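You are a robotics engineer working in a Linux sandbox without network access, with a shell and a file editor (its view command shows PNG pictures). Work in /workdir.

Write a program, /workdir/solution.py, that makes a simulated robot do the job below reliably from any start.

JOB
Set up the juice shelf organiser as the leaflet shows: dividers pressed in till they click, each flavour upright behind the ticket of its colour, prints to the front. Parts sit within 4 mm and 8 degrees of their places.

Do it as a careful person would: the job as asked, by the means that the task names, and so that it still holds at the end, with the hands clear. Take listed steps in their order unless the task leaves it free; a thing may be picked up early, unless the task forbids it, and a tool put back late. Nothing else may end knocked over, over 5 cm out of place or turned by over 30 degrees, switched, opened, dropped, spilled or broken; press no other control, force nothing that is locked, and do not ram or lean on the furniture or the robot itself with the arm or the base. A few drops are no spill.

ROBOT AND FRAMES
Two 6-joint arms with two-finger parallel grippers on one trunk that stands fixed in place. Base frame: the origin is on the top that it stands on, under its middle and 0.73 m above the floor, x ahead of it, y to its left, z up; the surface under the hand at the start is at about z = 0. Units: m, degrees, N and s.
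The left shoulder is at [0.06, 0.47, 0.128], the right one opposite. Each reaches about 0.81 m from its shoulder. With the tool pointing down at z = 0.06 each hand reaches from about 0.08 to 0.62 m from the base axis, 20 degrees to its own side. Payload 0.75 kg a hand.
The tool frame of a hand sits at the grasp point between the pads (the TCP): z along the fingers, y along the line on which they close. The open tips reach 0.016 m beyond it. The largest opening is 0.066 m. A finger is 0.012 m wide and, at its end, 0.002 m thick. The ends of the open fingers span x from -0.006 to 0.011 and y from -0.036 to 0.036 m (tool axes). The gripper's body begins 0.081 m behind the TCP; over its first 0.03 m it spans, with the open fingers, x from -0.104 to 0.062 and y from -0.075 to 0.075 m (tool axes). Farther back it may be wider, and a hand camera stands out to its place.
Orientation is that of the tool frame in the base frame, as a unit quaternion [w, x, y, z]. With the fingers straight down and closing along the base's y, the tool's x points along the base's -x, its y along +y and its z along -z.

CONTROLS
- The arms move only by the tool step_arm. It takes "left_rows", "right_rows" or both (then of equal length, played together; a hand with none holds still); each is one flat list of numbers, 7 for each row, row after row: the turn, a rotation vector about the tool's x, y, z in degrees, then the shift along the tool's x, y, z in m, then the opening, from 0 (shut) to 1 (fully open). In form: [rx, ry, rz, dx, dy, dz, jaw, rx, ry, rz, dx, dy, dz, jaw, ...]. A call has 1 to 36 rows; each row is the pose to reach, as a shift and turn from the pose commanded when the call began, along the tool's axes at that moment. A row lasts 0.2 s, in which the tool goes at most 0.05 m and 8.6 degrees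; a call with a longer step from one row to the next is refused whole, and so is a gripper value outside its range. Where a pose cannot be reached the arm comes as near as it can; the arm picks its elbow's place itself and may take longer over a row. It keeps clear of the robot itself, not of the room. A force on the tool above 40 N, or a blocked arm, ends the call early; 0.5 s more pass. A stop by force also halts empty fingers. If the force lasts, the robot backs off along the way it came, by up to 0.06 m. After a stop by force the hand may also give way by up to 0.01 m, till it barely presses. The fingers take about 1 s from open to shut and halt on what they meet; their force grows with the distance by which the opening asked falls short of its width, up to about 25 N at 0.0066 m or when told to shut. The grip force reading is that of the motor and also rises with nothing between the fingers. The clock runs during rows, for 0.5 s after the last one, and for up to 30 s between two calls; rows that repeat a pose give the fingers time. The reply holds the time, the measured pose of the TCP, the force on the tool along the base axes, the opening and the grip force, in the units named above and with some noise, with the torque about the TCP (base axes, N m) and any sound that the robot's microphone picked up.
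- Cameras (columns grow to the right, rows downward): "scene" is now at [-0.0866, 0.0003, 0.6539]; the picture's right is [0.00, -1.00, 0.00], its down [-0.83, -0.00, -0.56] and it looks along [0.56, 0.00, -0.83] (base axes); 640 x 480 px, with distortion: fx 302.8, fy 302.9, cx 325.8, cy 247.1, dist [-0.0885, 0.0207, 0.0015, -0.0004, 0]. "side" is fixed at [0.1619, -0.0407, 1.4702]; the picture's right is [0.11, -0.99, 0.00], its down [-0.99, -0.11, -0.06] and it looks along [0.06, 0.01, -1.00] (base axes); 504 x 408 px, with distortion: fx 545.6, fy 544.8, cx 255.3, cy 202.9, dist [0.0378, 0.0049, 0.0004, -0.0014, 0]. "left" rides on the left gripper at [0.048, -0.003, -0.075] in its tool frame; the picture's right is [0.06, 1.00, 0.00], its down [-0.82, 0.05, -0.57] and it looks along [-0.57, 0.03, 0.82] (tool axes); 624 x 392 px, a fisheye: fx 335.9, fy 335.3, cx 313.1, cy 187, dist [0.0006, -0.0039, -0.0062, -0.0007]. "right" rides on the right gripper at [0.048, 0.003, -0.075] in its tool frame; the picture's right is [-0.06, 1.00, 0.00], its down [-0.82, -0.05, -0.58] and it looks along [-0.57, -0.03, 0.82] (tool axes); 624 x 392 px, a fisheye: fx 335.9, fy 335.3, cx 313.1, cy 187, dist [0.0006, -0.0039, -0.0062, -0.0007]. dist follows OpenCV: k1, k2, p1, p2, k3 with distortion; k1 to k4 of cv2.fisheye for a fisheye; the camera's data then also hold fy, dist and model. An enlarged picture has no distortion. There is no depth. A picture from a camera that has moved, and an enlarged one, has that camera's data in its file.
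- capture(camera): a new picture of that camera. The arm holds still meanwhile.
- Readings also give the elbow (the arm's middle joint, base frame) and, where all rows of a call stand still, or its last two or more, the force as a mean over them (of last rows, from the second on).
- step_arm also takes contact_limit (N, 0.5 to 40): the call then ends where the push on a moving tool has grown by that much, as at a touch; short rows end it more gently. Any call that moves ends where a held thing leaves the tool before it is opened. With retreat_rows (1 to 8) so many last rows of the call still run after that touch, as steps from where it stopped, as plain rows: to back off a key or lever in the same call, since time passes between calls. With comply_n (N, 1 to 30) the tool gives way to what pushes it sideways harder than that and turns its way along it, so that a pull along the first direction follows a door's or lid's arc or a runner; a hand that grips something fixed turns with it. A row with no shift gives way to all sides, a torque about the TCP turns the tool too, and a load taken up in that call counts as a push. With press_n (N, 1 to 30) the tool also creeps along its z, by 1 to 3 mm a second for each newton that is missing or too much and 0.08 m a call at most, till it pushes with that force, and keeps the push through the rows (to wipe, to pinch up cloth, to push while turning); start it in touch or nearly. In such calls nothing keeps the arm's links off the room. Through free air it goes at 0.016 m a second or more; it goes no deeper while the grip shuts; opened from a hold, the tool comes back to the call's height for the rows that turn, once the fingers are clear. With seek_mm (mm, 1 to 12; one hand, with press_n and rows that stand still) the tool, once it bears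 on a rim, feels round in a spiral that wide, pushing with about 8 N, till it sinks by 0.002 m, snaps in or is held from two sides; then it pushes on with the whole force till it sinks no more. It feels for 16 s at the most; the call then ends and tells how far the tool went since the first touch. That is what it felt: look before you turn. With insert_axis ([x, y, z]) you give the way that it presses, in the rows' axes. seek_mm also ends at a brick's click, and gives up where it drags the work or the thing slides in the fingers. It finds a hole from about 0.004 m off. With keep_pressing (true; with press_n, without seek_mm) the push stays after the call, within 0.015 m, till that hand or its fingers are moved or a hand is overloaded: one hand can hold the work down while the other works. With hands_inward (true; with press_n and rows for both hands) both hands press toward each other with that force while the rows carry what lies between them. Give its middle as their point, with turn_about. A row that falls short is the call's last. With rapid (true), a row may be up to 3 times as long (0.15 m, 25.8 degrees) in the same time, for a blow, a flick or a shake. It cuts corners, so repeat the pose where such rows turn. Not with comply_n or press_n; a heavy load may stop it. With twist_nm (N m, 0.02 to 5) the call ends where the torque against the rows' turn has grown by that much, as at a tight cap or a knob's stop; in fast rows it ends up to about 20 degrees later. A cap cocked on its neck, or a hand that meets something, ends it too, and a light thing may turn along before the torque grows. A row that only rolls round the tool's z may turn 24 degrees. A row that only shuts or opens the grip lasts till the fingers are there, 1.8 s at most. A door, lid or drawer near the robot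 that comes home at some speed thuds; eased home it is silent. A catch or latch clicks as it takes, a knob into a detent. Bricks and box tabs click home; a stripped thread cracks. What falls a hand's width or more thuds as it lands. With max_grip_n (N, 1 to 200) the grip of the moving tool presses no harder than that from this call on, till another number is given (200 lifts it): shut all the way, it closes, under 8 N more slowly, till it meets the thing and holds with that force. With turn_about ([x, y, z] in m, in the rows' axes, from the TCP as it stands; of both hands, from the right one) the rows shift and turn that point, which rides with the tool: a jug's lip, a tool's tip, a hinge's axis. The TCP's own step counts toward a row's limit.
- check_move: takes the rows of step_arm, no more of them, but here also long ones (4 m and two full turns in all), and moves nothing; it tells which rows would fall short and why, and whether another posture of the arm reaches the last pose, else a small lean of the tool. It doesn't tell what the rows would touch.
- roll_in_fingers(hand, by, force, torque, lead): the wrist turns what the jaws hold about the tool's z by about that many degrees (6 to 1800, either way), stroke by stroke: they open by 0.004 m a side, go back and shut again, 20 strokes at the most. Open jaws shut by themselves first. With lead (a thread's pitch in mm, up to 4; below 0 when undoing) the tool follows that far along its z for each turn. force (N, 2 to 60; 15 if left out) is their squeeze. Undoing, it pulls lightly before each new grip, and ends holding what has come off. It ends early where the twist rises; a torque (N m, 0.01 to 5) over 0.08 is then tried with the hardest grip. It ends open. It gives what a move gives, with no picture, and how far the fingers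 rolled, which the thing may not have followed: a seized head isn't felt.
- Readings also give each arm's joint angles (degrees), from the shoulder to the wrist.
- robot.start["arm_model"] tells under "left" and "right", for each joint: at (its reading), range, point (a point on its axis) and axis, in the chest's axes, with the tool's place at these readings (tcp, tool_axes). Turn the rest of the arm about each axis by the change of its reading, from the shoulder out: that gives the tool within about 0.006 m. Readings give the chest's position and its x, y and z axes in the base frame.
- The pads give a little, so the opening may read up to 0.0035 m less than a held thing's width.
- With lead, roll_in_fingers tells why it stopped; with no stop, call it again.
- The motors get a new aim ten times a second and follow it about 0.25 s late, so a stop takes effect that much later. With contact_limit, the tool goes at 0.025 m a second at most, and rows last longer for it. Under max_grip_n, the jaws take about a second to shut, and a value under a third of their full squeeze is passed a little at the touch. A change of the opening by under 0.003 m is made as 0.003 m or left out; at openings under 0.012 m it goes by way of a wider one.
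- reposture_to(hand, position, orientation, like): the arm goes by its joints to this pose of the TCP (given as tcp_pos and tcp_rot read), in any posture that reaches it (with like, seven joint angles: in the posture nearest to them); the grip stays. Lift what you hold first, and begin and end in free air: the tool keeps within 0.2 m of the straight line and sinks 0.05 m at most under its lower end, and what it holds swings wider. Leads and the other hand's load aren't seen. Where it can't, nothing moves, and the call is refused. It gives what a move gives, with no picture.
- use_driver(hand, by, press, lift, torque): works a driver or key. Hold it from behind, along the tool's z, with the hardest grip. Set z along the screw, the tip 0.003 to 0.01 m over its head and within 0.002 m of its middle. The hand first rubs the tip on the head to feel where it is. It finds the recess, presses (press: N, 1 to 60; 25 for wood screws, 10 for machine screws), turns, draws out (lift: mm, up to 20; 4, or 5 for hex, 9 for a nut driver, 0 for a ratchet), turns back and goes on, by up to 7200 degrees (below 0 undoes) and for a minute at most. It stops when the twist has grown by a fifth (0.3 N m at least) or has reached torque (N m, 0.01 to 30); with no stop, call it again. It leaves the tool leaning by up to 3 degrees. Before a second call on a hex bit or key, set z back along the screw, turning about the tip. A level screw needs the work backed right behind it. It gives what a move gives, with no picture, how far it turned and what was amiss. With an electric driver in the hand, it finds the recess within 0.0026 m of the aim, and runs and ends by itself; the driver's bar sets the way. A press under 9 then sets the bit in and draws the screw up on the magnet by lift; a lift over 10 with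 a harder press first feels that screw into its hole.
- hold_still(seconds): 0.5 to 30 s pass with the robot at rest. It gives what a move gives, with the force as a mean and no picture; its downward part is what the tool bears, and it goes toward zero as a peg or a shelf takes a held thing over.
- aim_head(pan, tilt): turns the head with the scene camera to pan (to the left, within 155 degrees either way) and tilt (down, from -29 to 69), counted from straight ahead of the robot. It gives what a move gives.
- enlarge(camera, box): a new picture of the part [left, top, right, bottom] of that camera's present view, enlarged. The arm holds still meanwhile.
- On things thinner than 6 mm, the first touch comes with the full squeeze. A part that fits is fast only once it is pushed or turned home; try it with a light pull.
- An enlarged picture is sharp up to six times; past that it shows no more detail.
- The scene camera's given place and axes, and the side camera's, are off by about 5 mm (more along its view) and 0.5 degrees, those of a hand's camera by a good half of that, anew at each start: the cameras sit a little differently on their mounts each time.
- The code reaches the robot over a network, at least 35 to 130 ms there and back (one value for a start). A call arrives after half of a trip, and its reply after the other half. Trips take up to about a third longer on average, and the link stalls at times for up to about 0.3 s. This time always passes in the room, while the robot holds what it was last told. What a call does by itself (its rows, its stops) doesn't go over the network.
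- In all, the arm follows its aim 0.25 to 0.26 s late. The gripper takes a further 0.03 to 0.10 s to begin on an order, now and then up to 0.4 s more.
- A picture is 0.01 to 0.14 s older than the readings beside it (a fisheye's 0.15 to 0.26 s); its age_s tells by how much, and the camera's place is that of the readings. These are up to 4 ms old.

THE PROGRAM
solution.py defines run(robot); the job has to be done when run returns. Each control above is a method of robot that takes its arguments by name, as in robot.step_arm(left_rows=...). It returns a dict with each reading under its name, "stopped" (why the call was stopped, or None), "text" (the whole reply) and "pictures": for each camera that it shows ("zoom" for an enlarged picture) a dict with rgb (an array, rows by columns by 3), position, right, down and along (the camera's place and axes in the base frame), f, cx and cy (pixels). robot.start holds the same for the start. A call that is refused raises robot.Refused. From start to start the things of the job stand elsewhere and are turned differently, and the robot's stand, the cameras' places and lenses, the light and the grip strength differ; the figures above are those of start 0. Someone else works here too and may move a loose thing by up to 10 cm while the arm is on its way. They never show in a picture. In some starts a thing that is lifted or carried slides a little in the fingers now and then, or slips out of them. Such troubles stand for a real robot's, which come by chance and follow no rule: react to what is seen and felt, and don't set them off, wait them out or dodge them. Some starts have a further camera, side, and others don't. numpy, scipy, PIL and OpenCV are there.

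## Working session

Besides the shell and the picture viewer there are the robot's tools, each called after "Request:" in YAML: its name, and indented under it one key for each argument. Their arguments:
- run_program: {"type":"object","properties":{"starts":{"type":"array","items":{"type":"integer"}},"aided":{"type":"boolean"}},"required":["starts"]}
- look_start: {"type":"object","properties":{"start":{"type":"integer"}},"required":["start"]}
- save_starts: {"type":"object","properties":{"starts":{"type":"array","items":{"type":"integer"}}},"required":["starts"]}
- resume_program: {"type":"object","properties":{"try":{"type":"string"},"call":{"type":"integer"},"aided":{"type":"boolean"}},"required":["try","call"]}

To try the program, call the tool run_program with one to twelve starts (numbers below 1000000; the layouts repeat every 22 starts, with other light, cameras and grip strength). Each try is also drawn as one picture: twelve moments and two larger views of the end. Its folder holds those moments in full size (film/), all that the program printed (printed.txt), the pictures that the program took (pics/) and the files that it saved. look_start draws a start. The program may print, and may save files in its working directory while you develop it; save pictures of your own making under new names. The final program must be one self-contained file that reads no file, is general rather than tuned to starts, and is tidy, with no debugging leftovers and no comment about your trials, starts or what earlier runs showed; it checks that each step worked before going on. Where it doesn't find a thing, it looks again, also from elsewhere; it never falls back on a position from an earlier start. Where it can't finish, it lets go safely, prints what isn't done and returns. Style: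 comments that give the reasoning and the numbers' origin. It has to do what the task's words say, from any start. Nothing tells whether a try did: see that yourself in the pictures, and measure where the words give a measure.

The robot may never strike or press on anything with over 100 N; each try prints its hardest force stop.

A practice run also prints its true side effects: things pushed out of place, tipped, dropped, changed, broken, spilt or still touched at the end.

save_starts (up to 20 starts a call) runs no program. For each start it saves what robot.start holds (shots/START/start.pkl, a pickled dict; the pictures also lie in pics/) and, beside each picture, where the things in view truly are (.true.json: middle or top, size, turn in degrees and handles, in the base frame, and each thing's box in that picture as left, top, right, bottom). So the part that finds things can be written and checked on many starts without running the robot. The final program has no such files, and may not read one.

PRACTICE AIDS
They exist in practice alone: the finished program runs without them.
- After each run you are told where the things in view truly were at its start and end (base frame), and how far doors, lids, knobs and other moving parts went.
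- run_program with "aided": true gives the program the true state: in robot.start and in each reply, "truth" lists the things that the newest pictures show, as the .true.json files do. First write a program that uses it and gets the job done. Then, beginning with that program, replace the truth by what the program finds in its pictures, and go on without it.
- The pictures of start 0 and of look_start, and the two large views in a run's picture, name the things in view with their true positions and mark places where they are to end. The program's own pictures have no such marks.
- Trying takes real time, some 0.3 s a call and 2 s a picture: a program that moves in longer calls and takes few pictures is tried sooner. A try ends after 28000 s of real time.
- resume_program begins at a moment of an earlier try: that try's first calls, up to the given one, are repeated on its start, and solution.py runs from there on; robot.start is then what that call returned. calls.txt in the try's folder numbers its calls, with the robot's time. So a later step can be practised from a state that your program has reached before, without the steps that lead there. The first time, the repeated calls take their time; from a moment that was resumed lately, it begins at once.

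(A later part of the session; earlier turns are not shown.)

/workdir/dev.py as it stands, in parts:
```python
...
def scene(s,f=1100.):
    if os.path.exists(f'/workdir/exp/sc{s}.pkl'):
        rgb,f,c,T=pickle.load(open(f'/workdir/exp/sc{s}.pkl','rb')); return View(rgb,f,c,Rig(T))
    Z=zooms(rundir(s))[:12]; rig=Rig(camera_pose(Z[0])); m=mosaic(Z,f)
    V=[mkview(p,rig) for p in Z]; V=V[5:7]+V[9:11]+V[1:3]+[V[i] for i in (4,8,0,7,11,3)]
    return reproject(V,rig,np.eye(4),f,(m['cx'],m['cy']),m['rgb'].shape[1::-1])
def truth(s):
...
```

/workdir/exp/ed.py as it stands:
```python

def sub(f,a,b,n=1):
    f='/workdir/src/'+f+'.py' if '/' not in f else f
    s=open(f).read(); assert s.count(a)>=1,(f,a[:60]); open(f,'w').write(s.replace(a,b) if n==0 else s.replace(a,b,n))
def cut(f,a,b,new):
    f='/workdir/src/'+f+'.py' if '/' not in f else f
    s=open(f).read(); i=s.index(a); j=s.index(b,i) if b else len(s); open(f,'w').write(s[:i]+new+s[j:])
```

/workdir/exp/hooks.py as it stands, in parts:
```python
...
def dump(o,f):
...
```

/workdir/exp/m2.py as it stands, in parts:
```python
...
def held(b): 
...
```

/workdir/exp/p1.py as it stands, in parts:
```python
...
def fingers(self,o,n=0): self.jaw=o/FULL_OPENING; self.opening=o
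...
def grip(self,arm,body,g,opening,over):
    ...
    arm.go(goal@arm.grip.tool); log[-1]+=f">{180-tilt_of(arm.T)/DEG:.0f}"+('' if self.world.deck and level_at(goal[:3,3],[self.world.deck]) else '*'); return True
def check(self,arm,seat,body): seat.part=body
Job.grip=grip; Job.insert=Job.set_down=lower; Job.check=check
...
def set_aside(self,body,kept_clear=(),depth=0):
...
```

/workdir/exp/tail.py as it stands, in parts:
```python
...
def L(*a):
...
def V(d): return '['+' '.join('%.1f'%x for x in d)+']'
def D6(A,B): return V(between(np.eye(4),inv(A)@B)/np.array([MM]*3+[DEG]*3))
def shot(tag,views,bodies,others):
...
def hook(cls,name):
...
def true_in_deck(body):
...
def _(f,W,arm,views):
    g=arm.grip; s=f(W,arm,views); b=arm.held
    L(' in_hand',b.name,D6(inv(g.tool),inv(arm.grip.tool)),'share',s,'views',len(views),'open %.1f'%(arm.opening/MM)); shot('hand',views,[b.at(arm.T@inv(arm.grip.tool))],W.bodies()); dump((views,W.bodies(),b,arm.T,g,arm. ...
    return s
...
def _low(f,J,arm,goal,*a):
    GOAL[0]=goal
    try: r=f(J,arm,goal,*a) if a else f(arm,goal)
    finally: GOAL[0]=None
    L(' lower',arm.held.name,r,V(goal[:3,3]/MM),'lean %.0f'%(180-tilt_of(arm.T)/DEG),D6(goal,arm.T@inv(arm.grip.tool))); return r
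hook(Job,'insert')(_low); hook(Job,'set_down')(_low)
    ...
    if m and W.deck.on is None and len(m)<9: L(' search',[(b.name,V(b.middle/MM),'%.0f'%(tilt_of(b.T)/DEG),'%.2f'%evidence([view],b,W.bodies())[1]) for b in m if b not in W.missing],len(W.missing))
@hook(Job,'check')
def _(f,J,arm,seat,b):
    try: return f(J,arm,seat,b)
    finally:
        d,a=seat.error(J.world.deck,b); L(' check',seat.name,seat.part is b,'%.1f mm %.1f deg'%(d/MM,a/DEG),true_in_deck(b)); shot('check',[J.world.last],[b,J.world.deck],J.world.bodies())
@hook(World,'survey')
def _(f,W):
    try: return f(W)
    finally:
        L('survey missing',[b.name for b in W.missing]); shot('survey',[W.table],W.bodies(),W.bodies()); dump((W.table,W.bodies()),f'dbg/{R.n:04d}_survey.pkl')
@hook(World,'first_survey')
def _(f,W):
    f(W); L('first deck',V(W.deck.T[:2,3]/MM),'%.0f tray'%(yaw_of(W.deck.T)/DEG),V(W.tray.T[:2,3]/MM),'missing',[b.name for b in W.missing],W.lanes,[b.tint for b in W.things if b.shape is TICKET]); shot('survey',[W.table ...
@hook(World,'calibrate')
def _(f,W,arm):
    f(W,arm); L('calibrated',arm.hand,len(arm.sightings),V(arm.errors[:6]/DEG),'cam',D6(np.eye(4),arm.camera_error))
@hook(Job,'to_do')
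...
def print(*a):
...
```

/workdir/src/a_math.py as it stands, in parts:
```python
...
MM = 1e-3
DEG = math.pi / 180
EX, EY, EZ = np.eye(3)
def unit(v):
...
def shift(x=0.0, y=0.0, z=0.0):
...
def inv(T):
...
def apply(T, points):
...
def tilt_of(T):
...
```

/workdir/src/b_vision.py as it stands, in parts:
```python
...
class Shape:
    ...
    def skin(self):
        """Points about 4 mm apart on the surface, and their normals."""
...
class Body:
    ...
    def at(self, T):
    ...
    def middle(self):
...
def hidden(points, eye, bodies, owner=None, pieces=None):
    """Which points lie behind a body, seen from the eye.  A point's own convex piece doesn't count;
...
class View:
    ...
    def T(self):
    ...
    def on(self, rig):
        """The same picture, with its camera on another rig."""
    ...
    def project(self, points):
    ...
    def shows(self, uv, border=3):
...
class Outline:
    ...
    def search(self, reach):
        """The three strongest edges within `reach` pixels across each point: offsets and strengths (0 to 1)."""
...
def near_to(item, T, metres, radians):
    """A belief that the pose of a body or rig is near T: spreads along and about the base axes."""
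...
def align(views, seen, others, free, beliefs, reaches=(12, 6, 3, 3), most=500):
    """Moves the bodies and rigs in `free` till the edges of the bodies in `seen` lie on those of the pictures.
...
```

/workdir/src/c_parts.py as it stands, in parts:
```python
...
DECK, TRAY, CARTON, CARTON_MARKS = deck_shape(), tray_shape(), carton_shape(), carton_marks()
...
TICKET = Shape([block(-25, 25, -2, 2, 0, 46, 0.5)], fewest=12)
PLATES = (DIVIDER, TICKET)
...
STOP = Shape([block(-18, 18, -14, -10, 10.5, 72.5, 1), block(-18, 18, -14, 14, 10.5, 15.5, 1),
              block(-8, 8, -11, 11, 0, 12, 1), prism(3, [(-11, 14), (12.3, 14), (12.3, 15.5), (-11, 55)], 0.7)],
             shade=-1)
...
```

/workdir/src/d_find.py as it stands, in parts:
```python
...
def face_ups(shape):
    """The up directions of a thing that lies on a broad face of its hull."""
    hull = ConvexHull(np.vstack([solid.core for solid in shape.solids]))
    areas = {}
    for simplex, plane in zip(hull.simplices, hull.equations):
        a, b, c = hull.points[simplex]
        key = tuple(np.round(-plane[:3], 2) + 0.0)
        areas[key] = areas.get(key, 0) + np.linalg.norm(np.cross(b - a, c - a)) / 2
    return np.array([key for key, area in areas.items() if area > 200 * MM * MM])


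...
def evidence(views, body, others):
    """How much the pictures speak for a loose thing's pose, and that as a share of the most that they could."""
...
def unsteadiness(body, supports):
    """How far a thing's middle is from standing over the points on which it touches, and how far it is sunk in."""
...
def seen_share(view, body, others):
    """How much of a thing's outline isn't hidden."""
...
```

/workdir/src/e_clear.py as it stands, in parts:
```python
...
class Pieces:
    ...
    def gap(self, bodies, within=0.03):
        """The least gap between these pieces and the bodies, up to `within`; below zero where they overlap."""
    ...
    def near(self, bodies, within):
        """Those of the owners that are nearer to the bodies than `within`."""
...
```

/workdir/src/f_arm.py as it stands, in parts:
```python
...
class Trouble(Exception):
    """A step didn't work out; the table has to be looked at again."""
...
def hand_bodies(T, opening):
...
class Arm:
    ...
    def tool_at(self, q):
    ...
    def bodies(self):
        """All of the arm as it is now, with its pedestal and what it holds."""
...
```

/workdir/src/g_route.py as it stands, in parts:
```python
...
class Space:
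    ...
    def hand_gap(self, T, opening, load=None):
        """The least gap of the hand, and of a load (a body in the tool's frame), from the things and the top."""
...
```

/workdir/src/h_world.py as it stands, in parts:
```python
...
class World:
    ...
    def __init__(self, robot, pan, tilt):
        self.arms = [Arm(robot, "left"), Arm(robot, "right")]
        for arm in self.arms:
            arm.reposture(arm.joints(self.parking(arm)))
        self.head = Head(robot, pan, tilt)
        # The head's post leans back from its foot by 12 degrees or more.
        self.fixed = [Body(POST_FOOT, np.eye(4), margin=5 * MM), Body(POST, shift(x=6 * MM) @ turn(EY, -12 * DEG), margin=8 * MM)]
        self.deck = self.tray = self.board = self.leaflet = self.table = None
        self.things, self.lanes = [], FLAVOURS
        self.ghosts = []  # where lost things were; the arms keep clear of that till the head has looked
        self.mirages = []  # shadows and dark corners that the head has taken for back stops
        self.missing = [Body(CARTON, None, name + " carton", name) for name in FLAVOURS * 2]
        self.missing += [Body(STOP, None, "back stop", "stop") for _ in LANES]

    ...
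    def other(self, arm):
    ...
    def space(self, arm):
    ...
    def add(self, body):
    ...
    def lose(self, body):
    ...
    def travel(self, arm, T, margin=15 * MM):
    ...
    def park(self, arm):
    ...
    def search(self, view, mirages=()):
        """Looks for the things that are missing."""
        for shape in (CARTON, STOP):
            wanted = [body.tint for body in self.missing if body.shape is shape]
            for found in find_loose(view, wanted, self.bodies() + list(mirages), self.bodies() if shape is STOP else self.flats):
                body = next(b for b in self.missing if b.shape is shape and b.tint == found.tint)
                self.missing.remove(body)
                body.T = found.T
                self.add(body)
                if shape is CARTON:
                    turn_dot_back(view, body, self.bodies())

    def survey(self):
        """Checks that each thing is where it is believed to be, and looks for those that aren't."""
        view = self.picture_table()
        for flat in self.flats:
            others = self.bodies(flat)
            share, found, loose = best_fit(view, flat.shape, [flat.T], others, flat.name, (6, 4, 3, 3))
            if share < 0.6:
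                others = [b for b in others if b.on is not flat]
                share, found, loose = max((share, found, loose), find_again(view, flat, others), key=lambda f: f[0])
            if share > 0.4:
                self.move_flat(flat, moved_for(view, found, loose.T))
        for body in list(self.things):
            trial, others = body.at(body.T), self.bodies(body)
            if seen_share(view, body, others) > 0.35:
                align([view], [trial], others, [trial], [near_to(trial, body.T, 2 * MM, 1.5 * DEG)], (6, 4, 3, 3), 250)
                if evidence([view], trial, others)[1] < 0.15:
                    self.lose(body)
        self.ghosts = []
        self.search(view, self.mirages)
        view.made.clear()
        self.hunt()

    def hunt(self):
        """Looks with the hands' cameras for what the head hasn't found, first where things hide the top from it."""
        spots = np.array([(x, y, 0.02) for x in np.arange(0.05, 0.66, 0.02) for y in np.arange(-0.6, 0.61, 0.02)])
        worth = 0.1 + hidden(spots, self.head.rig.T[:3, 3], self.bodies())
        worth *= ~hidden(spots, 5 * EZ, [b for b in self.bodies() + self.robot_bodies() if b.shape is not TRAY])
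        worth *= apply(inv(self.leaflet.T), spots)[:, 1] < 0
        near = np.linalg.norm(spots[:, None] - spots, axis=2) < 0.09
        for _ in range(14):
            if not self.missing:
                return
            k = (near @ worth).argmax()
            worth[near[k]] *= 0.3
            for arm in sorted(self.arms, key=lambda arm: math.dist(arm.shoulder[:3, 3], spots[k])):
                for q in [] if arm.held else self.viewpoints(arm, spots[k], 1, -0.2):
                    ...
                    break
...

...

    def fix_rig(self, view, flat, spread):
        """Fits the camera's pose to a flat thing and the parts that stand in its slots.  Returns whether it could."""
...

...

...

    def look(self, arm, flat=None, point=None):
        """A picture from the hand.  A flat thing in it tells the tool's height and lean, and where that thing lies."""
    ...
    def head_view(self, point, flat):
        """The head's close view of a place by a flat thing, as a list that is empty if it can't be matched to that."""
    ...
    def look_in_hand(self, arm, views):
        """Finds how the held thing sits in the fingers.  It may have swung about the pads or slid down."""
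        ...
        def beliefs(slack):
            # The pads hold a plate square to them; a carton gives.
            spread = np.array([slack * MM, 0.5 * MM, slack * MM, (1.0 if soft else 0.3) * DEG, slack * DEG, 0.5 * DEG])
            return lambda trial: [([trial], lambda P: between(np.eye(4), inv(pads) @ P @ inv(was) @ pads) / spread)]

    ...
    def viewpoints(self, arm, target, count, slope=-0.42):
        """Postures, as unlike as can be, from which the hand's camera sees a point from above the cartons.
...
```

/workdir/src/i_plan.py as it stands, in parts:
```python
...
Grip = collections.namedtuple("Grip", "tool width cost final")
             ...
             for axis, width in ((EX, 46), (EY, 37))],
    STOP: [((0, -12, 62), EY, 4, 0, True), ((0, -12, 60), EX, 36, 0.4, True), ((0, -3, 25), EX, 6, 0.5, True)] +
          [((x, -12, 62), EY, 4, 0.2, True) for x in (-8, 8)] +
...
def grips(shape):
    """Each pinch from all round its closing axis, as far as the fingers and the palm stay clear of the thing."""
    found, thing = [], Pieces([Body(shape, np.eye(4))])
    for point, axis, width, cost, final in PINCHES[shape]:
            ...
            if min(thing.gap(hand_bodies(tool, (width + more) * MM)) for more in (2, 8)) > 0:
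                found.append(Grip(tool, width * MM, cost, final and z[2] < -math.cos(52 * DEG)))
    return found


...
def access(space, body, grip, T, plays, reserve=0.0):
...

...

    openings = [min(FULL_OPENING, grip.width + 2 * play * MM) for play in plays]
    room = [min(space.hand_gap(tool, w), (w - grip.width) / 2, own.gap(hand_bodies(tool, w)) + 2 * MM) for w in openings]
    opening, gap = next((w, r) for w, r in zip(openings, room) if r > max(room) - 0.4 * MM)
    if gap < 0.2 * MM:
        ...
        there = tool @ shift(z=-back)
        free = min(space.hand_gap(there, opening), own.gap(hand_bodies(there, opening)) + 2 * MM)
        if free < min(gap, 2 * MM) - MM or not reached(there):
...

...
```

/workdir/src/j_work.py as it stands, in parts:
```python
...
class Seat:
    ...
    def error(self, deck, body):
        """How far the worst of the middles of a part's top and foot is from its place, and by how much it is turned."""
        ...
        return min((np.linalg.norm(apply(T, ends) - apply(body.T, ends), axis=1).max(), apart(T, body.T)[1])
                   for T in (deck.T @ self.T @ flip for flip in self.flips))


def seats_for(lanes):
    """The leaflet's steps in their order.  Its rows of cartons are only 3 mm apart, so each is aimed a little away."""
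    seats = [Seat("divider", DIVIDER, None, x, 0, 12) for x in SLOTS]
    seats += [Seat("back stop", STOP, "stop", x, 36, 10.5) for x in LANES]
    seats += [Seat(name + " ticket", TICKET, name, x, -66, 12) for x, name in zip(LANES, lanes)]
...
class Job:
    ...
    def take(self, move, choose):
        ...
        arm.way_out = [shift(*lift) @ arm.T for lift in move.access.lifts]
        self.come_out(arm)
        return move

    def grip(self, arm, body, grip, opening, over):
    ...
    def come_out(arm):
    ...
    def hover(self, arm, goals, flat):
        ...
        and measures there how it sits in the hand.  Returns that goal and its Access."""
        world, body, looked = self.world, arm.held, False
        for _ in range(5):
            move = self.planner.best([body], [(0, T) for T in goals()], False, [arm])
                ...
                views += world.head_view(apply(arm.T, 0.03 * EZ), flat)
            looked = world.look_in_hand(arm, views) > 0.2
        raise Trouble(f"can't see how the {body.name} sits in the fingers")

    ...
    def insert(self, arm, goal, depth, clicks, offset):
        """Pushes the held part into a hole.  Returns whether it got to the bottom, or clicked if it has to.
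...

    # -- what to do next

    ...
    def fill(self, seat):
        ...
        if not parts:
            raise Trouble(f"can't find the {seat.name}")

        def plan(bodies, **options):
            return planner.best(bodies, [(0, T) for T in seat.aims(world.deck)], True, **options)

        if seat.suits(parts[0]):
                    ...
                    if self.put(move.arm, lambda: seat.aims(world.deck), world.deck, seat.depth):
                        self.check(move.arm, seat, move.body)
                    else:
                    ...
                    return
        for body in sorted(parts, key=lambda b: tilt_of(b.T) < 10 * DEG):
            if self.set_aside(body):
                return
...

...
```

```bash
cd /workdir; cat > /tmp/e2.py <<'E'
import sys; sys.path.insert(0,'/workdir/exp')
from ed import *
sub('d_find','''    """The up directions of a thing that lies on a broad face of its hull."""''','''    """The up directions of a thing that stands, or lies on a broad face of its hull."""''')
sub('d_find','if area > 200 * MM * MM])','if area > 450 * MM * MM or key[2] == 1])')
sub('i_plan','''    room = [min(space.hand_gap(tool, w), (w - grip.width) / 2, own.gap(hand_bodies(tool, w)) + 2 * MM) for w in openings]
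''','''    # A thing that has swung in the pads may seem to run into the fingers.
    grace = 2 * MM - min(0, own.gap(hand_bodies(tool, openings[-1])))
    room = [min(space.hand_gap(tool, w), (w - grip.width) / 2, own.gap(hand_bodies(tool, w)) + grace) for w in openings]
''')
sub('i_plan','own.gap(hand_bodies(there, opening)) + 2 * MM)','own.gap(hand_bodies(there, opening)) + grace)')
sub('i_plan','''STOP: [((0, -12, 62), EY, 4, 0, True), ''','''STOP: [((0, -12, 62), EY, 4, 0, True), ((0, -12, 65), EY, 4, 0.1, True), ''')
sub('i_plan','''    """Each pinch from all round its closing axis, as far as the fingers and the palm stay clear of the thing."""''','''    """Each pinch from all round its closing axis, as far as the fingers and the palm stay clear of the thing.
    It is less good if they wouldn't when 2.5 mm too low."""''')
sub('i_plan','''                found.append(Grip(tool, width * MM, cost, final and z[2] < -math.cos(52 * DEG)))''','''                tight = thing.gap(hand_bodies(shift(z=-2.5 * MM) @ tool, (width + 2) * MM)) < 0
                found.append(Grip(tool, width * MM, cost + 0.3 * tight, final and z[2] < -math.cos(52 * DEG)))''')
sub('h_world','''            # The pads hold a plate square to them; a carton gives.
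            spread = np.array([slack * MM, 0.5 * MM, slack * MM, (1.0 if soft else 0.3) * DEG, slack * DEG, 0.5 * DEG])
''','''            # The pads hold a plate square to them; a carton gives, and a back stop may be caught by its rib.
            cocked = 1.0 if soft else 0.3 if body.shape in PLATES else 0.4 * slack
            spread = np.array([slack * MM, 0.5 * MM, slack * MM, cocked * DEG, slack * DEG, max(0.5, cocked) * DEG])
''')
sub('h_world','''            if seen_share(view, body, others) > 0.35:''','''            # In the deck, the head sees a ticket only edge on.
            if seen_share(view, body, others) > 0.35 and not (body.shape is TICKET and body.on is self.deck):''')
sub('h_world','''        """Looks for the things that are missing."""
        for shape''','''        """Looks for the things that are missing, first where they were last."""
        for body in [b for b in self.missing if b.shape in PLATES]:
            trial, others = body.at(body.T), self.bodies()
            beliefs = [near_to(trial, body.T, 1.5 * MM, 1.5 * DEG)]
            align([view], [trial], others, [trial], beliefs, (6, 4, 3, 3), 250)
            if evidence([view], trial, others)[1] > 0.4 and unsteadiness(trial, self.flats) < 0.016:
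                self.missing.remove(body)
                self.add(body)
        for shape''')
cut('h_world','            for arm in sorted(self.arms, key=lambda arm: math.dist(arm.shoulder[:3, 3], spots[k])):','        self.mirages = []\n\n    # -- looking with a hand','''            arm = self.stand_off(spots[near[k]], EZ)
            if arm:
                view = self.look(arm)
                self.search(view)
                worth[view.shows(view.project(spots), 30) & ~hidden(spots, view.T[:3, 3], self.bodies() + view.blockers)] *= 0.1
''')
sub('h_world','''    def fix_rig(self''','''    def stand_off(self, points, normals):
        """Takes a free hand to where its camera sees most of some points on faces, and returns that arm, or None."""
        options = []
        for arm in (arm for arm in self.arms if not arm.held):
            for q in self.viewpoints(arm, points.mean(0), 8, -0.2):
                eye = (arm.tool_at(q) @ arm.fisheye_mount)[:3, 3]
                facing = np.maximum(0, (normals * unit(eye - points)).sum(1)) * ~hidden(points, eye, self.bodies())
                options.append((facing.sum() / math.dist(eye, points.mean(0)), arm, q))
        if not options:
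            return None
        _, arm, q = max(options, key=lambda option: option[0])
        self.park(self.other(arm))
        self.travel(arm, arm.tool_at(q), 0.025)
        return arm

    def fix_rig(self''')
sub('h_world','''        worth *= apply(inv(self.leaflet.T), spots)[:, 1] < 0
''','''        worth *= apply(inv(self.leaflet.T), spots)[:, 1] < 0
        for body in (b for b in self.missing if b.T is not None):
            worth += 1.0 * (np.linalg.norm(spots[:, :2] - body.middle[:2], axis=1) < 0.1)
''')
cut('j_work','    def check(self','    # -- what to do next','''    def sight(self, arm, seat, body):
        """Fits a part that has been put into a seat, and returns the share of it that the cameras make out."""
        world, seated = self.world, inv(self.world.deck.T) @ body.T
        views = []
        with contextlib.suppress(Trouble):  # the cartons may hide the deck from the hand
            views += [world.look(arm, world.deck)]
        views += world.head_view(body.middle, world.deck)
        if not views:
            raise Trouble("the deck isn't where it was")
        aimed, others = world.deck.T @ seated, world.bodies(body)
        trial = body.at(aimed)
        if not seat.depth:
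            starts = [aimed @ shift(x * MM, y * MM) for x, y in itertools.product((0, -3, 3), repeat=2)]
            spread = ((4 * MM, 4 * MM, 0.5 * MM), (0.5 * DEG, 0.5 * DEG, 4 * DEG))
            return best_of(views, body, starts, others, lambda b: [near_to(b, b.T, *spread)])
        # A hole holds a part to a fraction of a millimetre, unless it is only part way in.
        share = best_of(views, trial, [aimed], others, lambda b: [near_to(b, aimed, 0.7 * MM, 0.5 * DEG)])
        starts = [shift(z=z * MM) @ aimed for z in (0, 4, 8, 12)]
        better = best_of(views, trial, starts, others, lambda b: [near_to(b, b.T, 3 * MM, 2 * DEG)])
        if better > max(0.3, share + 0.1) and not seat.holds(world.deck, trial):
            share, body.T = better, trial.T
        return share

    def check(self, seat, body, arm=None):
        """Counts a seat as filled if the part is seen in it: by the hand that let it go, or else from farther off."""
        world, seated = self.world, inv(self.world.deck.T) @ body.T
        if not arm or self.sight(arm, seat, body) < 0.3 or seat.depth and not seat.holds(world.deck, body):
            body.T, skin = world.deck.T @ seated, body.shape.skin
            arm = world.stand_off(apply(body.T, skin[:, :3]), skin[:, 3:] @ body.T[:3, :3].T)
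            if not arm or self.sight(arm, seat, body) < 0.22:
                world.lose(body)
                raise Trouble(f"the {seat.name} didn't stay")
        if seat.holds(world.deck, body):
            seat.part = body

''')
sub('j_work','''                   for T in (deck.T @ self.T @ flip for flip in self.flips))
''','''                   for T in (deck.T @ self.T @ flip for flip in self.flips))

    def holds(self, deck, body):
        """Whether a part is within the job's 4 mm and 8 degrees, less what the cameras may be off by."""
        distance, angle = self.error(deck, body)
        return distance < 2.9 * MM and angle < 4.5 * DEG
''')
sub('j_work','self.check(move.arm, seat, move.body)','self.check(seat, move.body, move.arm)')
sub('j_work','''            raise Trouble(f"can't find the {seat.name}")
''','''            raise Trouble(f"can't find the {seat.name}")
        for body in parts:
            if not held and seat.holds(world.deck, body):  # it was put there, but a mishap kept it from being checked
                return self.check(seat, body)
''')
sub('j_work','''        self.come_out(arm)
        world.look(arm, deck)
''','''        self.come_out(arm)
        world.survey()
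''')
sub('j_work','''        for body in sorted(parts, key=lambda b: tilt_of(b.T) < 10 * DEG):
            if self.set_aside(body):''','''        for body in sorted(parts, key=lambda b: tilt_of(b.T) < 10 * DEG):
            if (held or body in self.loose) and self.set_aside(body):''')
sub('j_work','''        world, body, looked = self.world, arm.held, False
        for _ in range(5):''','''        world, body, looked, doubts = self.world, arm.held, False, 0
        for _ in range(6):''')
sub('j_work','''            looked = world.look_in_hand(arm, views) > 0.2
        raise Trouble(f"can't see how the {body.name} sits in the fingers")''','''            # If the fingers hide too much of it, it is taken to sit as it was gripped; the rest goes by feel.
            doubts += world.look_in_hand(arm, views) < 0.2
            looked = doubts != 1
        raise Trouble(f"the {body.name} doesn't come to rest over its place")''')
t='/workdir/exp/tail.py'
cut(t,"@hook(Job,'check')","@hook(World,'survey')",'''@hook(Job,'check')
def _(f,J,seat,b,arm=None):
    try: return f(J,seat,b,arm)
    finally:
        d,a=seat.error(J.world.deck,b); L(' check',seat.name,seat.part is b,'%.1f mm %.1f deg'%(d/MM,a/DEG),V(apply(inv(J.world.deck.T),b.middle)/MM),true_in_deck(b))
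_bo=best_of
def best_of(views,*a,**k):
    global VIEWS; VIEWS=views; return _bo(views,*a,**k)
@hook(Job,'sight')
def _(f,J,arm,seat,b):
    s=f(J,arm,seat,b); W=J.world; L(' sight %.2f'%s,len(VIEWS)); shot('check',VIEWS,[b,W.deck],W.bodies())
    if b.shape is CARTON or s<.35: dump((VIEWS,W.bodies(),b,true_in_deck(b)),f'dbg/{R.n:04d}_check.pkl')
    return s
def held_truth(W,arm):
    b=arm.held.at(arm.T@inv(arm.grip.tool)); return V(apply(inv(W.deck.T),b.middle)/MM)+' '+true_in_deck(b)
''')
sub(t,"'open %.1f'%(arm.opening/MM));","'open %.1f'%(arm.opening/MM),held_truth(W,arm));")
sub(t,"D6(goal,arm.T@inv(arm.grip.tool))); return r","D6(goal,arm.T@inv(arm.grip.tool)),held_truth(J.world,arm)); return r")
E
python3 /tmp/e2.py; grep -n -A12 'def skin' src/b_vision.py; ./py -c "
from dev import *
print(np.round(face_ups(STOP),2).tolist(), len(face_ups(CARTON)), [len(grips(s)) for s in (STOP,CARTON,TICKET)])
import json; print(truth(0)[0])"; ./lg 024_start23 243 262 'look deck'
```

```text
69:    def skin(self):
70-        """Points about 4 mm apart on the surface, and their normals."""
71-        if self._skin is None:
72-            rows = []
73-            for s in self.solids:
74-                for plane in s.planes:
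75-                    n = plane[:3]
76-                    u = unit(np.cross(n, EX if abs(n[0]) < 0.9 else EY))
77-                    v = np.cross(n, u)
78-                    a, b = (np.linspace(w.min(), w.max(), 2 + int(np.ptp(w) / (4 * MM)))
79-                            for w in (s.core @ u, s.core @ v))
80-                    p = (a[:, None, None] * u + b[None, :, None] * v - plane[3] * n).reshape(-1, 3)
81-                    p = p[depth_in(s.planes, p) < 0.2 * MM]
[[0.0, 1.0, 0.0], [-1.0, 0.0, 0.0], [1.0, 0.0, 0.0], [0.0, -0.92, -0.39], [0.0, 0.0, 1.0]] 6 [680, 512, 72]
{'name': 'lane deck', 'centre': [0.378, 0.015, 0.008], 'size': [0.224, 0.16, 0.016], 'yaw': 37.0, 'tilt': 0, 'foot_top_z': [0.0, 0.016]}
245 548  in_hand back stop [-0.3 0.6 1.0 -1.0 0.3 0.3] share 0.49 views 2 open 4.9
250 560    f 0 [-0.3 0.1 7.2 -0.3 -0.1 0.1] [0.4 3.8 8.7]
251 563    f 5 [1.3 -1.4 7.3 -0.8 -0.4 -0.2] [-8.5 14.8 14.5]
252 566    f 12 [1.0 -1.5 7.1 -0.9 -0.2 0.1] [-0.6 5.9 21.3]
253 568  lower back stop False [312.3 55.3 5.5] lean 50 [0.5 -1.2 6.8 -0.9 -0.1 0.3]
257 572  in_hand back stop [-0.4 0.1 2.2 1.5 0.5 0.3] share 0.51 views 2 open 4.9
260 580    f 0 [-1.4 0.9 5.7 -0.2 0 -0.1] [0.8 -0.6 3.2]
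261 583    f 5 [-0.6 -0.2 0.6 -0.1 -0.1 -0.2] [-4.7 8.5 7.8]
262 585  lower back stop True [312.8 54.0 5.5] lean 51 [-0.5 -0.1 0.6 -0.1 -0.1 0]
```

```bash
cd /workdir; python3 - <<'E'
import sys; sys.path.insert(0,'/workdir/exp')
from ed import *
sub('h_world','near = np.linalg.norm(spots[:, None] - spots, axis=2) < 0.09','near = np.array([np.linalg.norm(spots - spot, axis=1) < 0.09 for spot in spots])')
sub('/workdir/exp/p1.py','def check(self,arm,seat,body)','def check(self,seat,body,arm=None)')
E
./mk 7000; ./py exp/p1.py 4 6 | cut -c1-200; free -m | head -2
```

```text
4 left 0 12s deck 180 y 0 tray 0.30 l:deck0 r:stop40>50 [fill306 litc 0.09,-0.27] r:litc49>40* [fill306 oran 0.46,-0.12] r:oran1>0* [fill306 oran 0.41,-0.12] l:oran40>50*
6 left 0 12s deck 0 y 40 tray 0.39 l:deck0 l:stop51>40 [fill306 guav 0.46,-0.06] r:guav10>10* [fill306 guav 0.44,-0.22] r:guav40>50* [fill306 litc 0.37,-0.49] r:litc46>40*
               total        used        free      shared  buff/cache   available
Mem:            3984         345        3412          13         455        3639
```

Request:
run_program:
  starts: [26,27,28,29]
  aided: true

```text
start 26: the program ran to its end; ended at 1570 s after 755 calls; force stops 0; side effects: none; picture: runs/025_start26/film.png
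truly, at the start (base frame, m): lane deck middle [0.27, 0.01, 0.008], turned -38.0 degrees; back stop middle [0.489, 0.314, 0.036], turned -90.0 degrees; back stop middle [0.271, 0.429, 0.044], turned 145.0 degrees; back stop middle [0.368, 0.125, 0.014], turned 3.0 degrees; guava shelf ticket middle [0.215, 0.23, 0.031], turned -90.0 degrees; litchi shelf ticket middle [0.215, 0.38, 0.031], turned -90.0 degrees; orange shelf ticket middle [0.215, 0.305, 0.031], turned -90.0 degrees; guava drink carton middle [0.065, -0.197, 0.06], turned 112.0 degrees; litchi drink carton middle [0.095, -0.268, 0.019], turned 68.0 degrees; orange drink carton middle [0.253, -0.392, 0.068], turned 177.0 degrees; guava drink carton middle [0.296, -0.237, 0.068], turned -60.0 degrees; litchi drink carton middle [0.417, -0.308, 0.068], turned -35.0 degrees; orange drink carton middle [0.46, -0.114, 0.024], turned -102.0 degrees; lane divider middle [0.385, 0.41, 0.034], turned -90.0 degrees; lane divider middle [0.385, 0.374, 0.034], turned -90.0 degrees; lane divider middle [0.385, 0.338, 0.034], turned -90.0 degrees
truly, at the end (base frame, m): lane deck middle [0.216, -0.015, 0.008], turned -168.0 degrees; back stop middle [0.288, -0.035, 0.042], turned -168.0 degrees; back stop middle [0.226, -0.057, 0.046], turned -168.0 degrees; back stop middle [0.159, -0.063, 0.042], turned -168.0 degrees; guava shelf ticket middle [0.267, 0.064, 0.027], turned -168.0 degrees; litchi shelf ticket middle [0.203, 0.05, 0.027], turned -168.0 degrees; orange shelf ticket middle [0.138, 0.036, 0.027], turned -168.0 degrees; guava drink carton middle [0.281, -0.002, 0.076], turned -168.0 degrees; litchi drink carton middle [0.246, -0.257, 0.027], turned 30.0 degrees; orange drink carton middle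 [0.153, -0.028, 0.076], turned -168.0 degrees; guava drink carton middle [0.27, 0.04, 0.076], turned -167.0 degrees; litchi drink carton middle [0.224, -0.016, 0.076], turned -169.0 degrees; orange drink carton middle [0.46, -0.114, 0.024], turned -102.0 degrees; lane divider middle [0.12, -0.036, 0.03], turned -168.0 degrees; lane divider middle [0.184, -0.022, 0.031], turned -168.0 degrees; lane divider middle [0.249, -0.008, 0.03], turned -168.0 degrees
Looking again: the divider doesn't go in
Looking again: the deck isn't where it was
Looking again: the deck isn't where it was
Looking again: the deck isn't where it was
Looking again: the deck isn't where it was
Looking again: the deck isn't where it was
Looking again: the deck isn't where it was
Looking again: the deck isn't where it was
Looking again: the deck isn't where it was
Looking again: the deck isn't where it was
Not done: front litchi carton, front orange carton
calls 755 robot 1570 s wall 2476 s mem 627 MB

start 27: the program ran to its end; ended at 331 s after 204 calls; force stops 0; side effects: none; picture: runs/025_start27/film.png
truly, at the start (base frame, m): lane deck middle [0.403, -0.099, 0.008], turned -101.0 degrees; back stop middle [0.323, 0.264, 0.044], turned 165.0 degrees; back stop middle [0.383, 0.108, 0.036], turned -166.0 degrees; back stop middle [0.504, 0.22, 0.045], turned 26.0 degrees; guava shelf ticket middle [0.261, 0.201, 0.031], turned -91.0 degrees; litchi shelf ticket middle [0.265, 0.351, 0.031], turned -91.0 degrees; orange shelf ticket middle [0.263, 0.276, 0.031], turned -91.0 degrees; guava drink carton middle [0.4, -0.397, 0.032], turned 113.0 degrees; litchi drink carton middle [0.075, -0.275, 0.06], turned 23.0 degrees; orange drink carton middle [0.265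, -0.286, 0.068], turned 51.0 degrees; guava drink carton middle [0.442, -0.303, 0.068], turned -59.0 degrees; litchi drink carton middle [0.411, -0.548, 0.024], turned 46.0 degrees; orange drink carton middle [0.355, -0.367, 0.068], turned 175.0 degrees; lane divider middle [0.435, 0.376, 0.034], turned -91.0 degrees; lane divider middle [0.434, 0.34, 0.034], turned -91.0 degrees; lane divider middle [0.434, 0.304, 0.034], turned -91.0 degrees
truly, at the end (base frame, m): lane deck middle [0.403, -0.099, 0.008], turned -101.0 degrees; back stop middle [0.323, 0.264, 0.044], turned 165.0 degrees; back stop middle [0.383, 0.108, 0.036], turned -166.0 degrees; back stop middle [0.504, 0.22, 0.045], turned 26.0 degrees; guava shelf ticket middle [0.261, 0.201, 0.031], turned -91.0 degrees; litchi shelf ticket middle [0.265, 0.351, 0.031], turned -91.0 degrees; orange shelf ticket middle [0.263, 0.276, 0.031], turned -91.0 degrees; guava drink carton middle [0.4, -0.397, 0.032], turned 113.0 degrees; litchi drink carton middle [0.075, -0.275, 0.06], turned 23.0 degrees; orange drink carton middle [0.265, -0.286, 0.068], turned 51.0 degrees; guava drink carton middle [0.442, -0.303, 0.068], turned -59.0 degrees; litchi drink carton middle [0.411, -0.548, 0.024], turned 46.0 degrees; orange drink carton middle [0.355, -0.367, 0.068], turned 175.0 degrees; lane divider middle [0.435, 0.376, 0.034], turned -91.0 degrees; lane divider middle [0.434, 0.34, 0.034], turned -91.0 degrees; lane divider middle [0.434, 0.304, 0.034], turned -91.0 degrees
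Looking again: the right hand has met something
Looking again: the right hand has met something
Looking again: the right hand has met something
Looking again: the right hand has met something
Looking again: the right hand has met something
Looking again: the right hand has met something
Looking again: the right hand has met something
Looking again: the right hand has met something
Looking again: the right hand has met something
Not done: divider, divider, divider, divider, back stop, back stop, back stop, guava ticket, litchi ticket, orange ticket, back guava carton, back litchi carton, back orange carton, front guava carton, front litchi carton, front orange carton
calls 204 robot 331 s wall 478 s mem 667 MB

start 28: the program ran to its end; ended at 1619 s after 764 calls; force stops 0; side effects: none; picture: runs/025_start28/film.png
truly, at the start (base frame, m): lane deck middle [0.303, 0.094, 0.008], turned 13.0 degrees; back stop middle [0.441, 0.35, 0.045], turned -35.0 degrees; back stop middle [0.359, 0.214, 0.022], turned 16.0 degrees; back stop middle [0.45, 0.21, 0.014], turned -37.0 degrees; guava shelf ticket middle [0.256, 0.284, 0.031], turned -79.0 degrees; litchi shelf ticket middle [0.227, 0.432, 0.031], turned -79.0 degrees; orange shelf ticket middle [0.241, 0.358, 0.031], turned -79.0 degrees; guava drink carton middle [0.106, -0.159, 0.06], turned 100.0 degrees; litchi drink carton middle [0.178, -0.15, 0.06], turned -27.0 degrees; orange drink carton middle [0.27, -0.394, 0.068], turned -169.0 degrees; guava drink carton middle [0.464, -0.064, 0.019], turned -28.0 degrees; litchi drink carton middle [0.371, -0.493, 0.027], turned 91.0 degrees; orange drink carton middle [0.493, -0.323, 0.068], turned 55.0 degrees; lane divider middle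 [0.388, 0.493, 0.034], turned -79.0 degrees; lane divider middle [0.395, 0.458, 0.034], turned -79.0 degrees; lane divider middle [0.402, 0.423, 0.034], turned -79.0 degrees
truly, at the end (base frame, m): lane deck middle [0.221, 0.047, 0.008], turned 5.0 degrees; back stop middle [0.217, 0.082, 0.042], turned 5.0 degrees; back stop middle [0.152, 0.076, 0.042], turned 5.0 degrees; back stop middle [0.284, 0.088, 0.042], turned 5.0 degrees; guava shelf ticket middle [0.162, -0.025, 0.027], turned 5.0 degrees; litchi shelf ticket middle [0.227, -0.018, 0.027], turned 5.0 degrees; orange shelf ticket middle [0.293, -0.013, 0.027], turned 5.0 degrees; guava drink carton middle [0.157, 0.041, 0.076], turned 5.0 degrees; litchi drink carton middle [0.222, 0.044, 0.076], turned 5.0 degrees; orange drink carton middle [0.288, 0.054, 0.076], turned 6.0 degrees; guava drink carton middle [0.16, -0.002, 0.076], turned 5.0 degrees; litchi drink carton middle [0.225, 0.005, 0.076], turned 5.0 degrees; orange drink carton middle [0.291, 0.012, 0.076], turned 5.0 degrees; lane divider middle [0.32, 0.056, 0.03], turned 5.0 degrees; lane divider middle [0.254, 0.05, 0.03], turned -175.0 degrees; lane divider middle [0.188, 0.044, 0.03], turned -175.0 degrees
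Looking again: the left hand has met something
Looking again: can't settle on a grip for the back stop
Looking again: the guava carton isn't where it was
Looking again: the litchi carton isn't where it was
The organiser is set up.
calls 764 robot 1619 s wall 3581 s mem 696 MB

start 29: the program ran to its end; ended at 1950 s after 906 calls; force stops 0; side effects: none; picture: runs/025_start29/film.png
truly, at the start (base frame, m): lane deck middle [0.383, 0.0, 0.008], turned 172.0 degrees; back stop middle [0.459, 0.55, 0.014], turned 174.0 degrees; back stop middle [0.505, 0.215, 0.036], turned 82.0 degrees; back stop middle [0.539, 0.5, 0.036], turned -88.0 degrees; guava shelf ticket middle [0.265, 0.28, 0.031], turned -90.0 degrees; litchi shelf ticket middle [0.265, 0.43, 0.031], turned -90.0 degrees; orange shelf ticket middle [0.265, 0.355, 0.031], turned -90.0 degrees; guava drink carton middle [0.134, -0.296, 0.06], turned 65.0 degrees; litchi drink carton middle [0.162, -0.178, 0.06], turned -9.0 degrees; orange drink carton middle [0.256, -0.171, 0.068], turned 99.0 degrees; guava drink carton middle [0.55, -0.481, 0.021], turned -142.0 degrees; litchi drink carton middle [0.39, -0.069, 0.035], turned 10.0 degrees; orange drink carton middle [0.37, -0.325, 0.068], turned -15.0 degrees; lane divider middle [0.435, 0.46, 0.034], turned -90.0 degrees; lane divider middle [0.435, 0.424, 0.034], turned -90.0 degrees; lane divider middle [0.435, 0.388, 0.034], turned -90.0 degrees
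truly, at the end (base frame, m): lane deck middle [0.231, -0.013, 0.008], turned 175.0 degrees; back stop middle [0.162, -0.042, 0.042], turned 176.0 degrees; back stop middle [0.228, -0.048, 0.042], turned 175.0 degrees; back stop middle [0.281, -0.074, 0.018], turned 179.0 degrees; guava shelf ticket middle [0.303, 0.049, 0.027], turned 175.0 degrees; litchi shelf ticket middle [0.236, 0.052, 0.027], turned 175.0 degrees; orange shelf ticket middle [0.17, 0.059, 0.027], turned 175.0 degrees; guava drink carton middle [0.441, -0.228, 0.068], turned 29.0 degrees; litchi drink carton middle [0.23, -0.011, 0.076], turned 175.0 degrees; orange drink carton middle [0.317, -0.131, 0.025], turned 101.0 degrees; guava drink carton middle [0.305, 0.015, 0.056], turned 175.0 degrees; litchi drink carton middle [0.443, 0.212, 0.031], turned 152.0 degrees; orange drink carton middle [0.166, -0.006, 0.076], turned 175.0 degrees; lane divider middle [0.132, -0.005, 0.03], turned 175.0 degrees; lane divider middle [0.198, -0.01, 0.03], turned 175.0 degrees; lane divider middle [0.264, -0.016, 0.03], turned 175.0 degrees
Looking again: the left hand has met something
Looking again: the litchi carton isn't where it was
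Looking again: the front guava carton didn't stay
Looking again: the guava carton isn't where it was
Looking again: the guava carton isn't where it was
Looking again: the right hand has met something
Looking again: the right hand has met something
Looking again: stopped in row 14 (right hand): the held thing left the tool; the commanded pose is now the measured one
Looking again: the right hand has met something
Looking again: the right hand has met something
Looking again: the right hand has met something
Not done: front guava carton, front litchi carton, front orange carton
calls 906 robot 1950 s wall 3331 s mem 629 MB
```

```bash
cd /workdir; cat > ev <<'E'
#!/bin/sh
# ./ev RUN : notable events
grep -e PRINT -e 'survey missing \[.[a-z]' -e ' check' -e 'lower.*False' -e STOPPED -e REFUSED -e Error -e 'heard: [^s]' /workdir/runs/$1/log.txt | grep -v 'check.*True 0.0' | sed 's/Looking again//; s/ yaw.*//; s/PRINT //; s/ carton//; s/ deg / /; s/ [0-9]*\.[0-9]\]/]/g' | awk '{k=$3$4$5$6$7; c[k]++; if(c[k]<=2 || $3=="check") {$2=""; print}}' | cut -c1-120
E
chmod +x ev; for s in 26 27 28 29; do echo == $s; ./ev 025_start$s; done; ./lg 025_start27 44 70
```

```text
== 26
117  lower divider False [250.5 -1.9] lean 0 [-0.8 -1.1 4.8 -0.1 -0.0 -0.1] [-33.9 -1.0] TRUE [-31.8 -0.4]
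180  lower divider False [120.8 -28.4] lean 2 [-0.3 -0.3 4.5 0.2 -0.1 -0.1] [98.7 -0.4] TRUE [100.0 -0.8]
196  lower divider False [117.2 -11.0] lean 1 [-1.2 2.1 7.6 0.9 0.1 -0.1] [97.9 1.7] TRUE [99.4 -18.1]
214  lower divider False [116.0 -4.2] lean 9 [-0.3 3.6 8.1 1.2 0.1] [98.7 3.1] TRUE [99.2 -19.0]
228  lower divider False [113.3 9.6] lean 15 [0.1 1.6 10.9 -0.1 -0.1] [99.1 1.7] TRUE [99.4 -32.4]
229  : the divider doesn't go in
256  lower divider False [120.7 -29.8] lean 21 [-1.1 2.1 5.6 0.7 0.5] [98.1 1.7] TRUE [98.3 5.7]
446  check back guava True 2.1 mm 1.4 [-65.0 0.4] TRUE [-66.3 0.8]
473  check back litchi True 1.8 mm 1.1 [-1.2 -0.4] TRUE [-2.2 -0.6]
496  check back orange True 1.3 mm 0.4 [65.1 -0.5] TRUE [64.3 -0.4]
522  check front guava True 2.6 mm 0.9 [-66.3 -42.9] TRUE [-64.3 -42.6]
584  check front litchi False 4.7 mm 0.7 [1.0 -45.2] TRUE [-0.7 -41.8]
596  : the deck isn't where it was
634  : the deck isn't where it was
755  Not done: front litchi, front orange carton
== 27
50  : the right hand has met something
69  : the right hand has met something
204  Not done: divider, divider, divider, divider, back stop, back stop, back stop, guava ticket, litchi ticket, orange 
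== 28
71  : the left hand has met something
155  lower divider False [190.6 45.1] lean 1 [-0.2 -0.2 4.4 0.2 0.1 -0.0] [-32.8 0.2] TRUE [-33.0 0.9]
267  : can't settle on a grip for the back stop
410  check back guava False 3.3 mm 0.2 [-63.4 0.8] TRUE [-63.1 1.5]
437  check back guava True 2.1 mm 0.4 [-64.2 -0.4] TRUE [-64.3 -0.4]
464  check back litchi True 2.8 mm 0.3 [0.7 -3.5] TRUE [0.7 -3.1]
487  lower orange False [289.5 51.8] lean 11 [0.9 1.7 3.2 0.5 -0.3 -0.0] [66.6 0.9] TRUE [67.4 1.1]
504  check back orange False 3.2 mm 1.1 [66.3 1.1] TRUE [66.3 0.2]
528  check back orange True 2.8 mm 0.5 [67.6 1.1] TRUE [67.4 1.1]
571  : the guava isn't where it was
632  check front guava True 2.7 mm 0.3 [-65.2 -43.2] TRUE [-65.0 -43.5]
663  : the litchi isn't where it was
728  check front litchi True 1.8 mm 1.6 [0.3 -42.4] TRUE [0.3 -42.2]
751  check front orange True 0.5 mm 1.9 [66.0 -41.2] TRUE [66.7 -41.0]
764  The organiser is set up.
== 29
104  : the left hand has met something
344  check litchi ticket False 3.7 mm 1.0 [-0.2 -65.0] TRUE [-0.1 -67.3]
413  check back guava True 2.3 mm 0.8 [-66.4 -3.0] TRUE [-66.0 -2.8]
416  : the litchi isn't where it was
469  check back litchi True 1.2 mm 0.3 [0.9 -1.5] TRUE [1.2 -1.9]
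494  check back orange True 1.2 mm 0.1 [65.6 -1.6] TRUE [65.4 -1.3]
545  check front guava False 3.4 mm 1.0 [-63.9 -38.3]
545  : the front guava didn't stay
601  : the guava isn't where it was
663  : the guava isn't where it was
714  : the right hand has met something
737  : the right hand has met something
775  STOPPED step_arm stopped in row 14 (right hand): the held thing left the tool; the commanded pose is now the measur
775  heard: thud
775  : stopped in row 14 (right hand): the held thing left the tool; the commanded pose is now the measured one
906  Not done: front guava, front litchi carton, front orange carton
47 124  look deck [-1.1 -1.2 0 0 0 -0.2] local [-0.1 0.1 1.2 0.1 0.1 0] sup 0.76 500
47 124 grip right deck [405.3 -101.9 8.0] at [-33.0 36.0 10.0] w 49 lean 0 open 56
50 131  gripped 57.0 [-0.4 1.4 -9.6 -0.4 -0.3 -0.1]
50 131 PRINT Looking again: the right hand has met something
64 139 survey missing []
66 148  look deck [-1.1 -1.2 0 0 0 -0.2] local [-0.2 0.1 1.1 0.1 0.2 0] sup 0.77 500
66 148 grip right deck [405.3 -102.0 8.0] at [-33.0 36.0 10.0] w 49 lean 0 open 56
69 155  gripped 56.7 [0.3 0.7 -9.9 -0.4 -0.3 -0.1]
69 155 PRINT Looking again: the right hand has met something
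```

```bash
cd /workdir; ./lg 025_start26 160 262 'look tray' | sed 's/yaw.*tilt/t/; s/local.*sup/sup/'; ls runs/025_start27/pics | tail -n +40 | head -12 | tr '\n' ' '
```

```text
165 359  gripped 2.8 [0.2 0.3 0.1 -0.1 -0.1 0.1]
168 370  look deck [0.3 -0.5 0 0 0 0] sup 0.66 345
169 370  in_hand divider [0.3 -1.8 1.2 -2.0 -0.2 0.2] share 0.63 views 2 open 2.8 [100.7 0.7 61.2] TRUE [100.2 0.2 62.0] t 1
175 385    f 0 [-0.3 0.8 7.8 -0.2 0.1 0.1] [2.5 -10.5 0.9]
176 388    f 8 [-0.5 -0.2 4.4 0.2 0.2 0] [2.0 -0.9 21.1]
177 390    f 16 [-0.5 -0.2 4.4 0.2 -0.1 -0.2] [-1.7 11.9 16.1]
178 393    f 24 [-0.7 -0.2 4.3 0.1 0.2 -0.2] [1.5 -2.2 30.4]
179 396    f 32 [-0.6 -0.1 4.2 0.3 0 0] [0.2 2.0 33.6]
180 398  lower divider False [120.8 -28.4 4.0] lean 2 [-0.3 -0.3 4.5 0.2 -0.1 -0.1] [98.7 -0.4 34.5] TRUE [100.0 -0.8 35.0] t 4
183 402  look deck [0.0 -18.0 0 0 0 0.2] sup 0.63 500
184 402  in_hand divider [0.1 0.7 0.2 2.1 -0.1 0.1] share 0.30 views 2 open 2.8 [99.4 16.7 55.5] TRUE [100.0 -0.8 54.0] t 4
189 417    f 0 [-0.3 3.1 12.8 0.6 0 0.3] [2.6 -11.1 3.1]
190 419    f 8 [0.5 0.6 12.0 0 0 0] [0.7 5.9 6.4]
191 422    f 15 [-0.7 1.3 7.5 -0.4 0.1 0.2] [-0.2 5.3 8.8]
192 424    f 8 [-0.3 2.2 7.5 1.0 -0.1 0] [2.4 -9.6 6.1]
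193 427    f 16 [-0.7 2.2 7.3 0.9 0.3 0] [1.2 -1.4 21.2]
194 429    f 24 [-0.8 2.3 7.2 1.0 0 0] [1.2 -1.7 25.8]
195 432    f 32 [-0.8 2.2 7.2 0.8 0 0.1] [-0.2 6.7 30.0]
196 434  lower divider False [117.2 -11.0 4.0] lean 1 [-1.2 2.1 7.6 0.9 0.1 -0.1] [97.9 1.7 37.6] TRUE [99.4 -18.1 37.0] t 6
199 438  look deck [-0.3 -6.9 0 0 0 0] sup 0.59 318
200 438  in_hand divider [0.2 -9.0 3.6 -8.3 0.1 -0.2] share 0.68 views 1 open 2.8 [100.6 1.5 58.1] TRUE [100.2 -19.3 55.0] t 7
202 441  look deck [0.0 0.2 0 0 0 -0.2] sup 0.59 500
203 441  in_hand divider [0.2 -0.2 -0.2 0.8 -0.3 0.1] share 0.26 views 2 open 2.8 [99.0 0.5 55.8] TRUE [98.0 -19.8 54.0] t 2
207 454    f 0 [-0.3 3.0 12.4 0.7 0.2 -0.2] [1.4 -10.3 3.4]
208 457    f 8 [0.4 1.8 11.5 0.1 -0.2 0.1] [-1.0 4.2 6.0]
209 459    f 15 [-0.5 0.6 8.3 -0.1 0.3 0.1] [0.6 -4.8 15.6]
210 462    f 8 [-0.1 3.2 7.9 0.9 -0.1 0.1] [0.7 -3.1 21.0]
211 465    f 16 [-0.2 3.5 7.8 1.1 0 -0.2] [-1.0 1.5 22.5]
212 468    f 24 [-0.3 3.5 7.7 1.1 -0.1 0] [0.9 -1.2 27.1]
213 470    f 32 [-0.3 3.6 7.8 1.2 0.1 0.1] [0.4 0.3 32.8]
214 472  lower divider False [116.0 -4.2 4.0] lean 9 [-0.3 3.6 8.1 1.2 0.1 0.1] [98.7 3.1 38.1] TRUE [99.2 -19.0 37.0] t 6
217 476  look deck [-0.3 -13.8 0 0 0 0.1] sup 0.58 500
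218 476  in_hand divider [0.0 -6.4 2.3 -7.7 0 0] share 0.65 views 1 open 2.8 [99.4 9.4 57.4] TRUE [99.4 -23.2 53.0] t 7
220 480  look deck [0.1 -0.3 0 0 0 -0.1] sup 0.62 500
221 480  in_hand divider [0.0 -0.1 0.4 -0.2 0 0] share 0.68 views 1 open 2.8 [99.0 1.3 57.0] TRUE [98.7 -31.2 53.0] t 1
226 494    f 0 [-0.1 4.1 14.1 0.9 0 -0.1] [2.2 -8.3 2.2]
227 497    f 8 [-0.4 2.6 13.8 0.4 0 -0.2] [-0.6 4.9 5.8]
228 499    f 15 [0.1 1.6 10.9 -0.1 -0.1 0.1] [-0.2 4.4 10.9]
228 499  lower divider False [113.3 9.6 4.0] lean 15 [0.1 1.6 10.9 -0.1 -0.1 0.1] [99.1 1.7 40.9] TRUE [99.4 -32.4 38.0] t 6
229 501 PRINT Looking again: the divider doesn't go in
242 508 survey missing []
244 519  look deck [1.5 -0.1 0 0 0 0] sup 0.77 500
245 519  in_hand divider [-0.5 0.9 -3.4 -4.5 0.1 -0.3] share 0.45 views 2 open 2.8 [97.6 1.9 52.3] TRUE [98.3 5.7 52.0] t 7
250 533    f 0 [-0.6 2.5 9.7 0.3 0.1 0.1] [1.5 -9.5 0.3]
251 536    f 8 [-0.4 0.2 8.4 0.1 0.1 -0.1] [1.6 -10.6 2.7]
252 538    f 8 [-0.4 2.3 5.4 0.8 0 -0.2] [0.0 0.8 19.5]
253 541    f 16 [-0.7 2.3 5.4 0.7 0.1 -0.2] [1.3 -2.9 20.4]
254 544    f 24 [-0.7 2.5 5.3 0.8 0.1 0] [-0.5 6.1 22.1]
255 546    f 32 [-0.8 2.4 5.2 0.7 0.2 -0.1] [0.0 5.5 24.2]
256 548  lower divider False [120.7 -29.8 4.0] lean 21 [-1.1 2.1 5.6 0.7 0.5 0] [98.1 1.7 35.6] TRUE [98.3 5.7 36.0] t 5
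259 553  look deck [-0.2 0.4 0 0 0 0.3] sup 0.71 500
260 553  in_hand divider [-0.3 6.8 -0.2 5.0 0.2 0.2] share 0.78 views 2 open 2.8 [100.2 3.9 55.7] TRUE [99.9 3.3 56.0] t 5
027_zoom.png 029_zoom.json 029_zoom.png 032_zoom.json 032_zoom.png 035_zoom.json 035_zoom.png 041_zoom.json 041_zoom.png 044_zoom.json 044_zoom.png 047_zoom.json 
```

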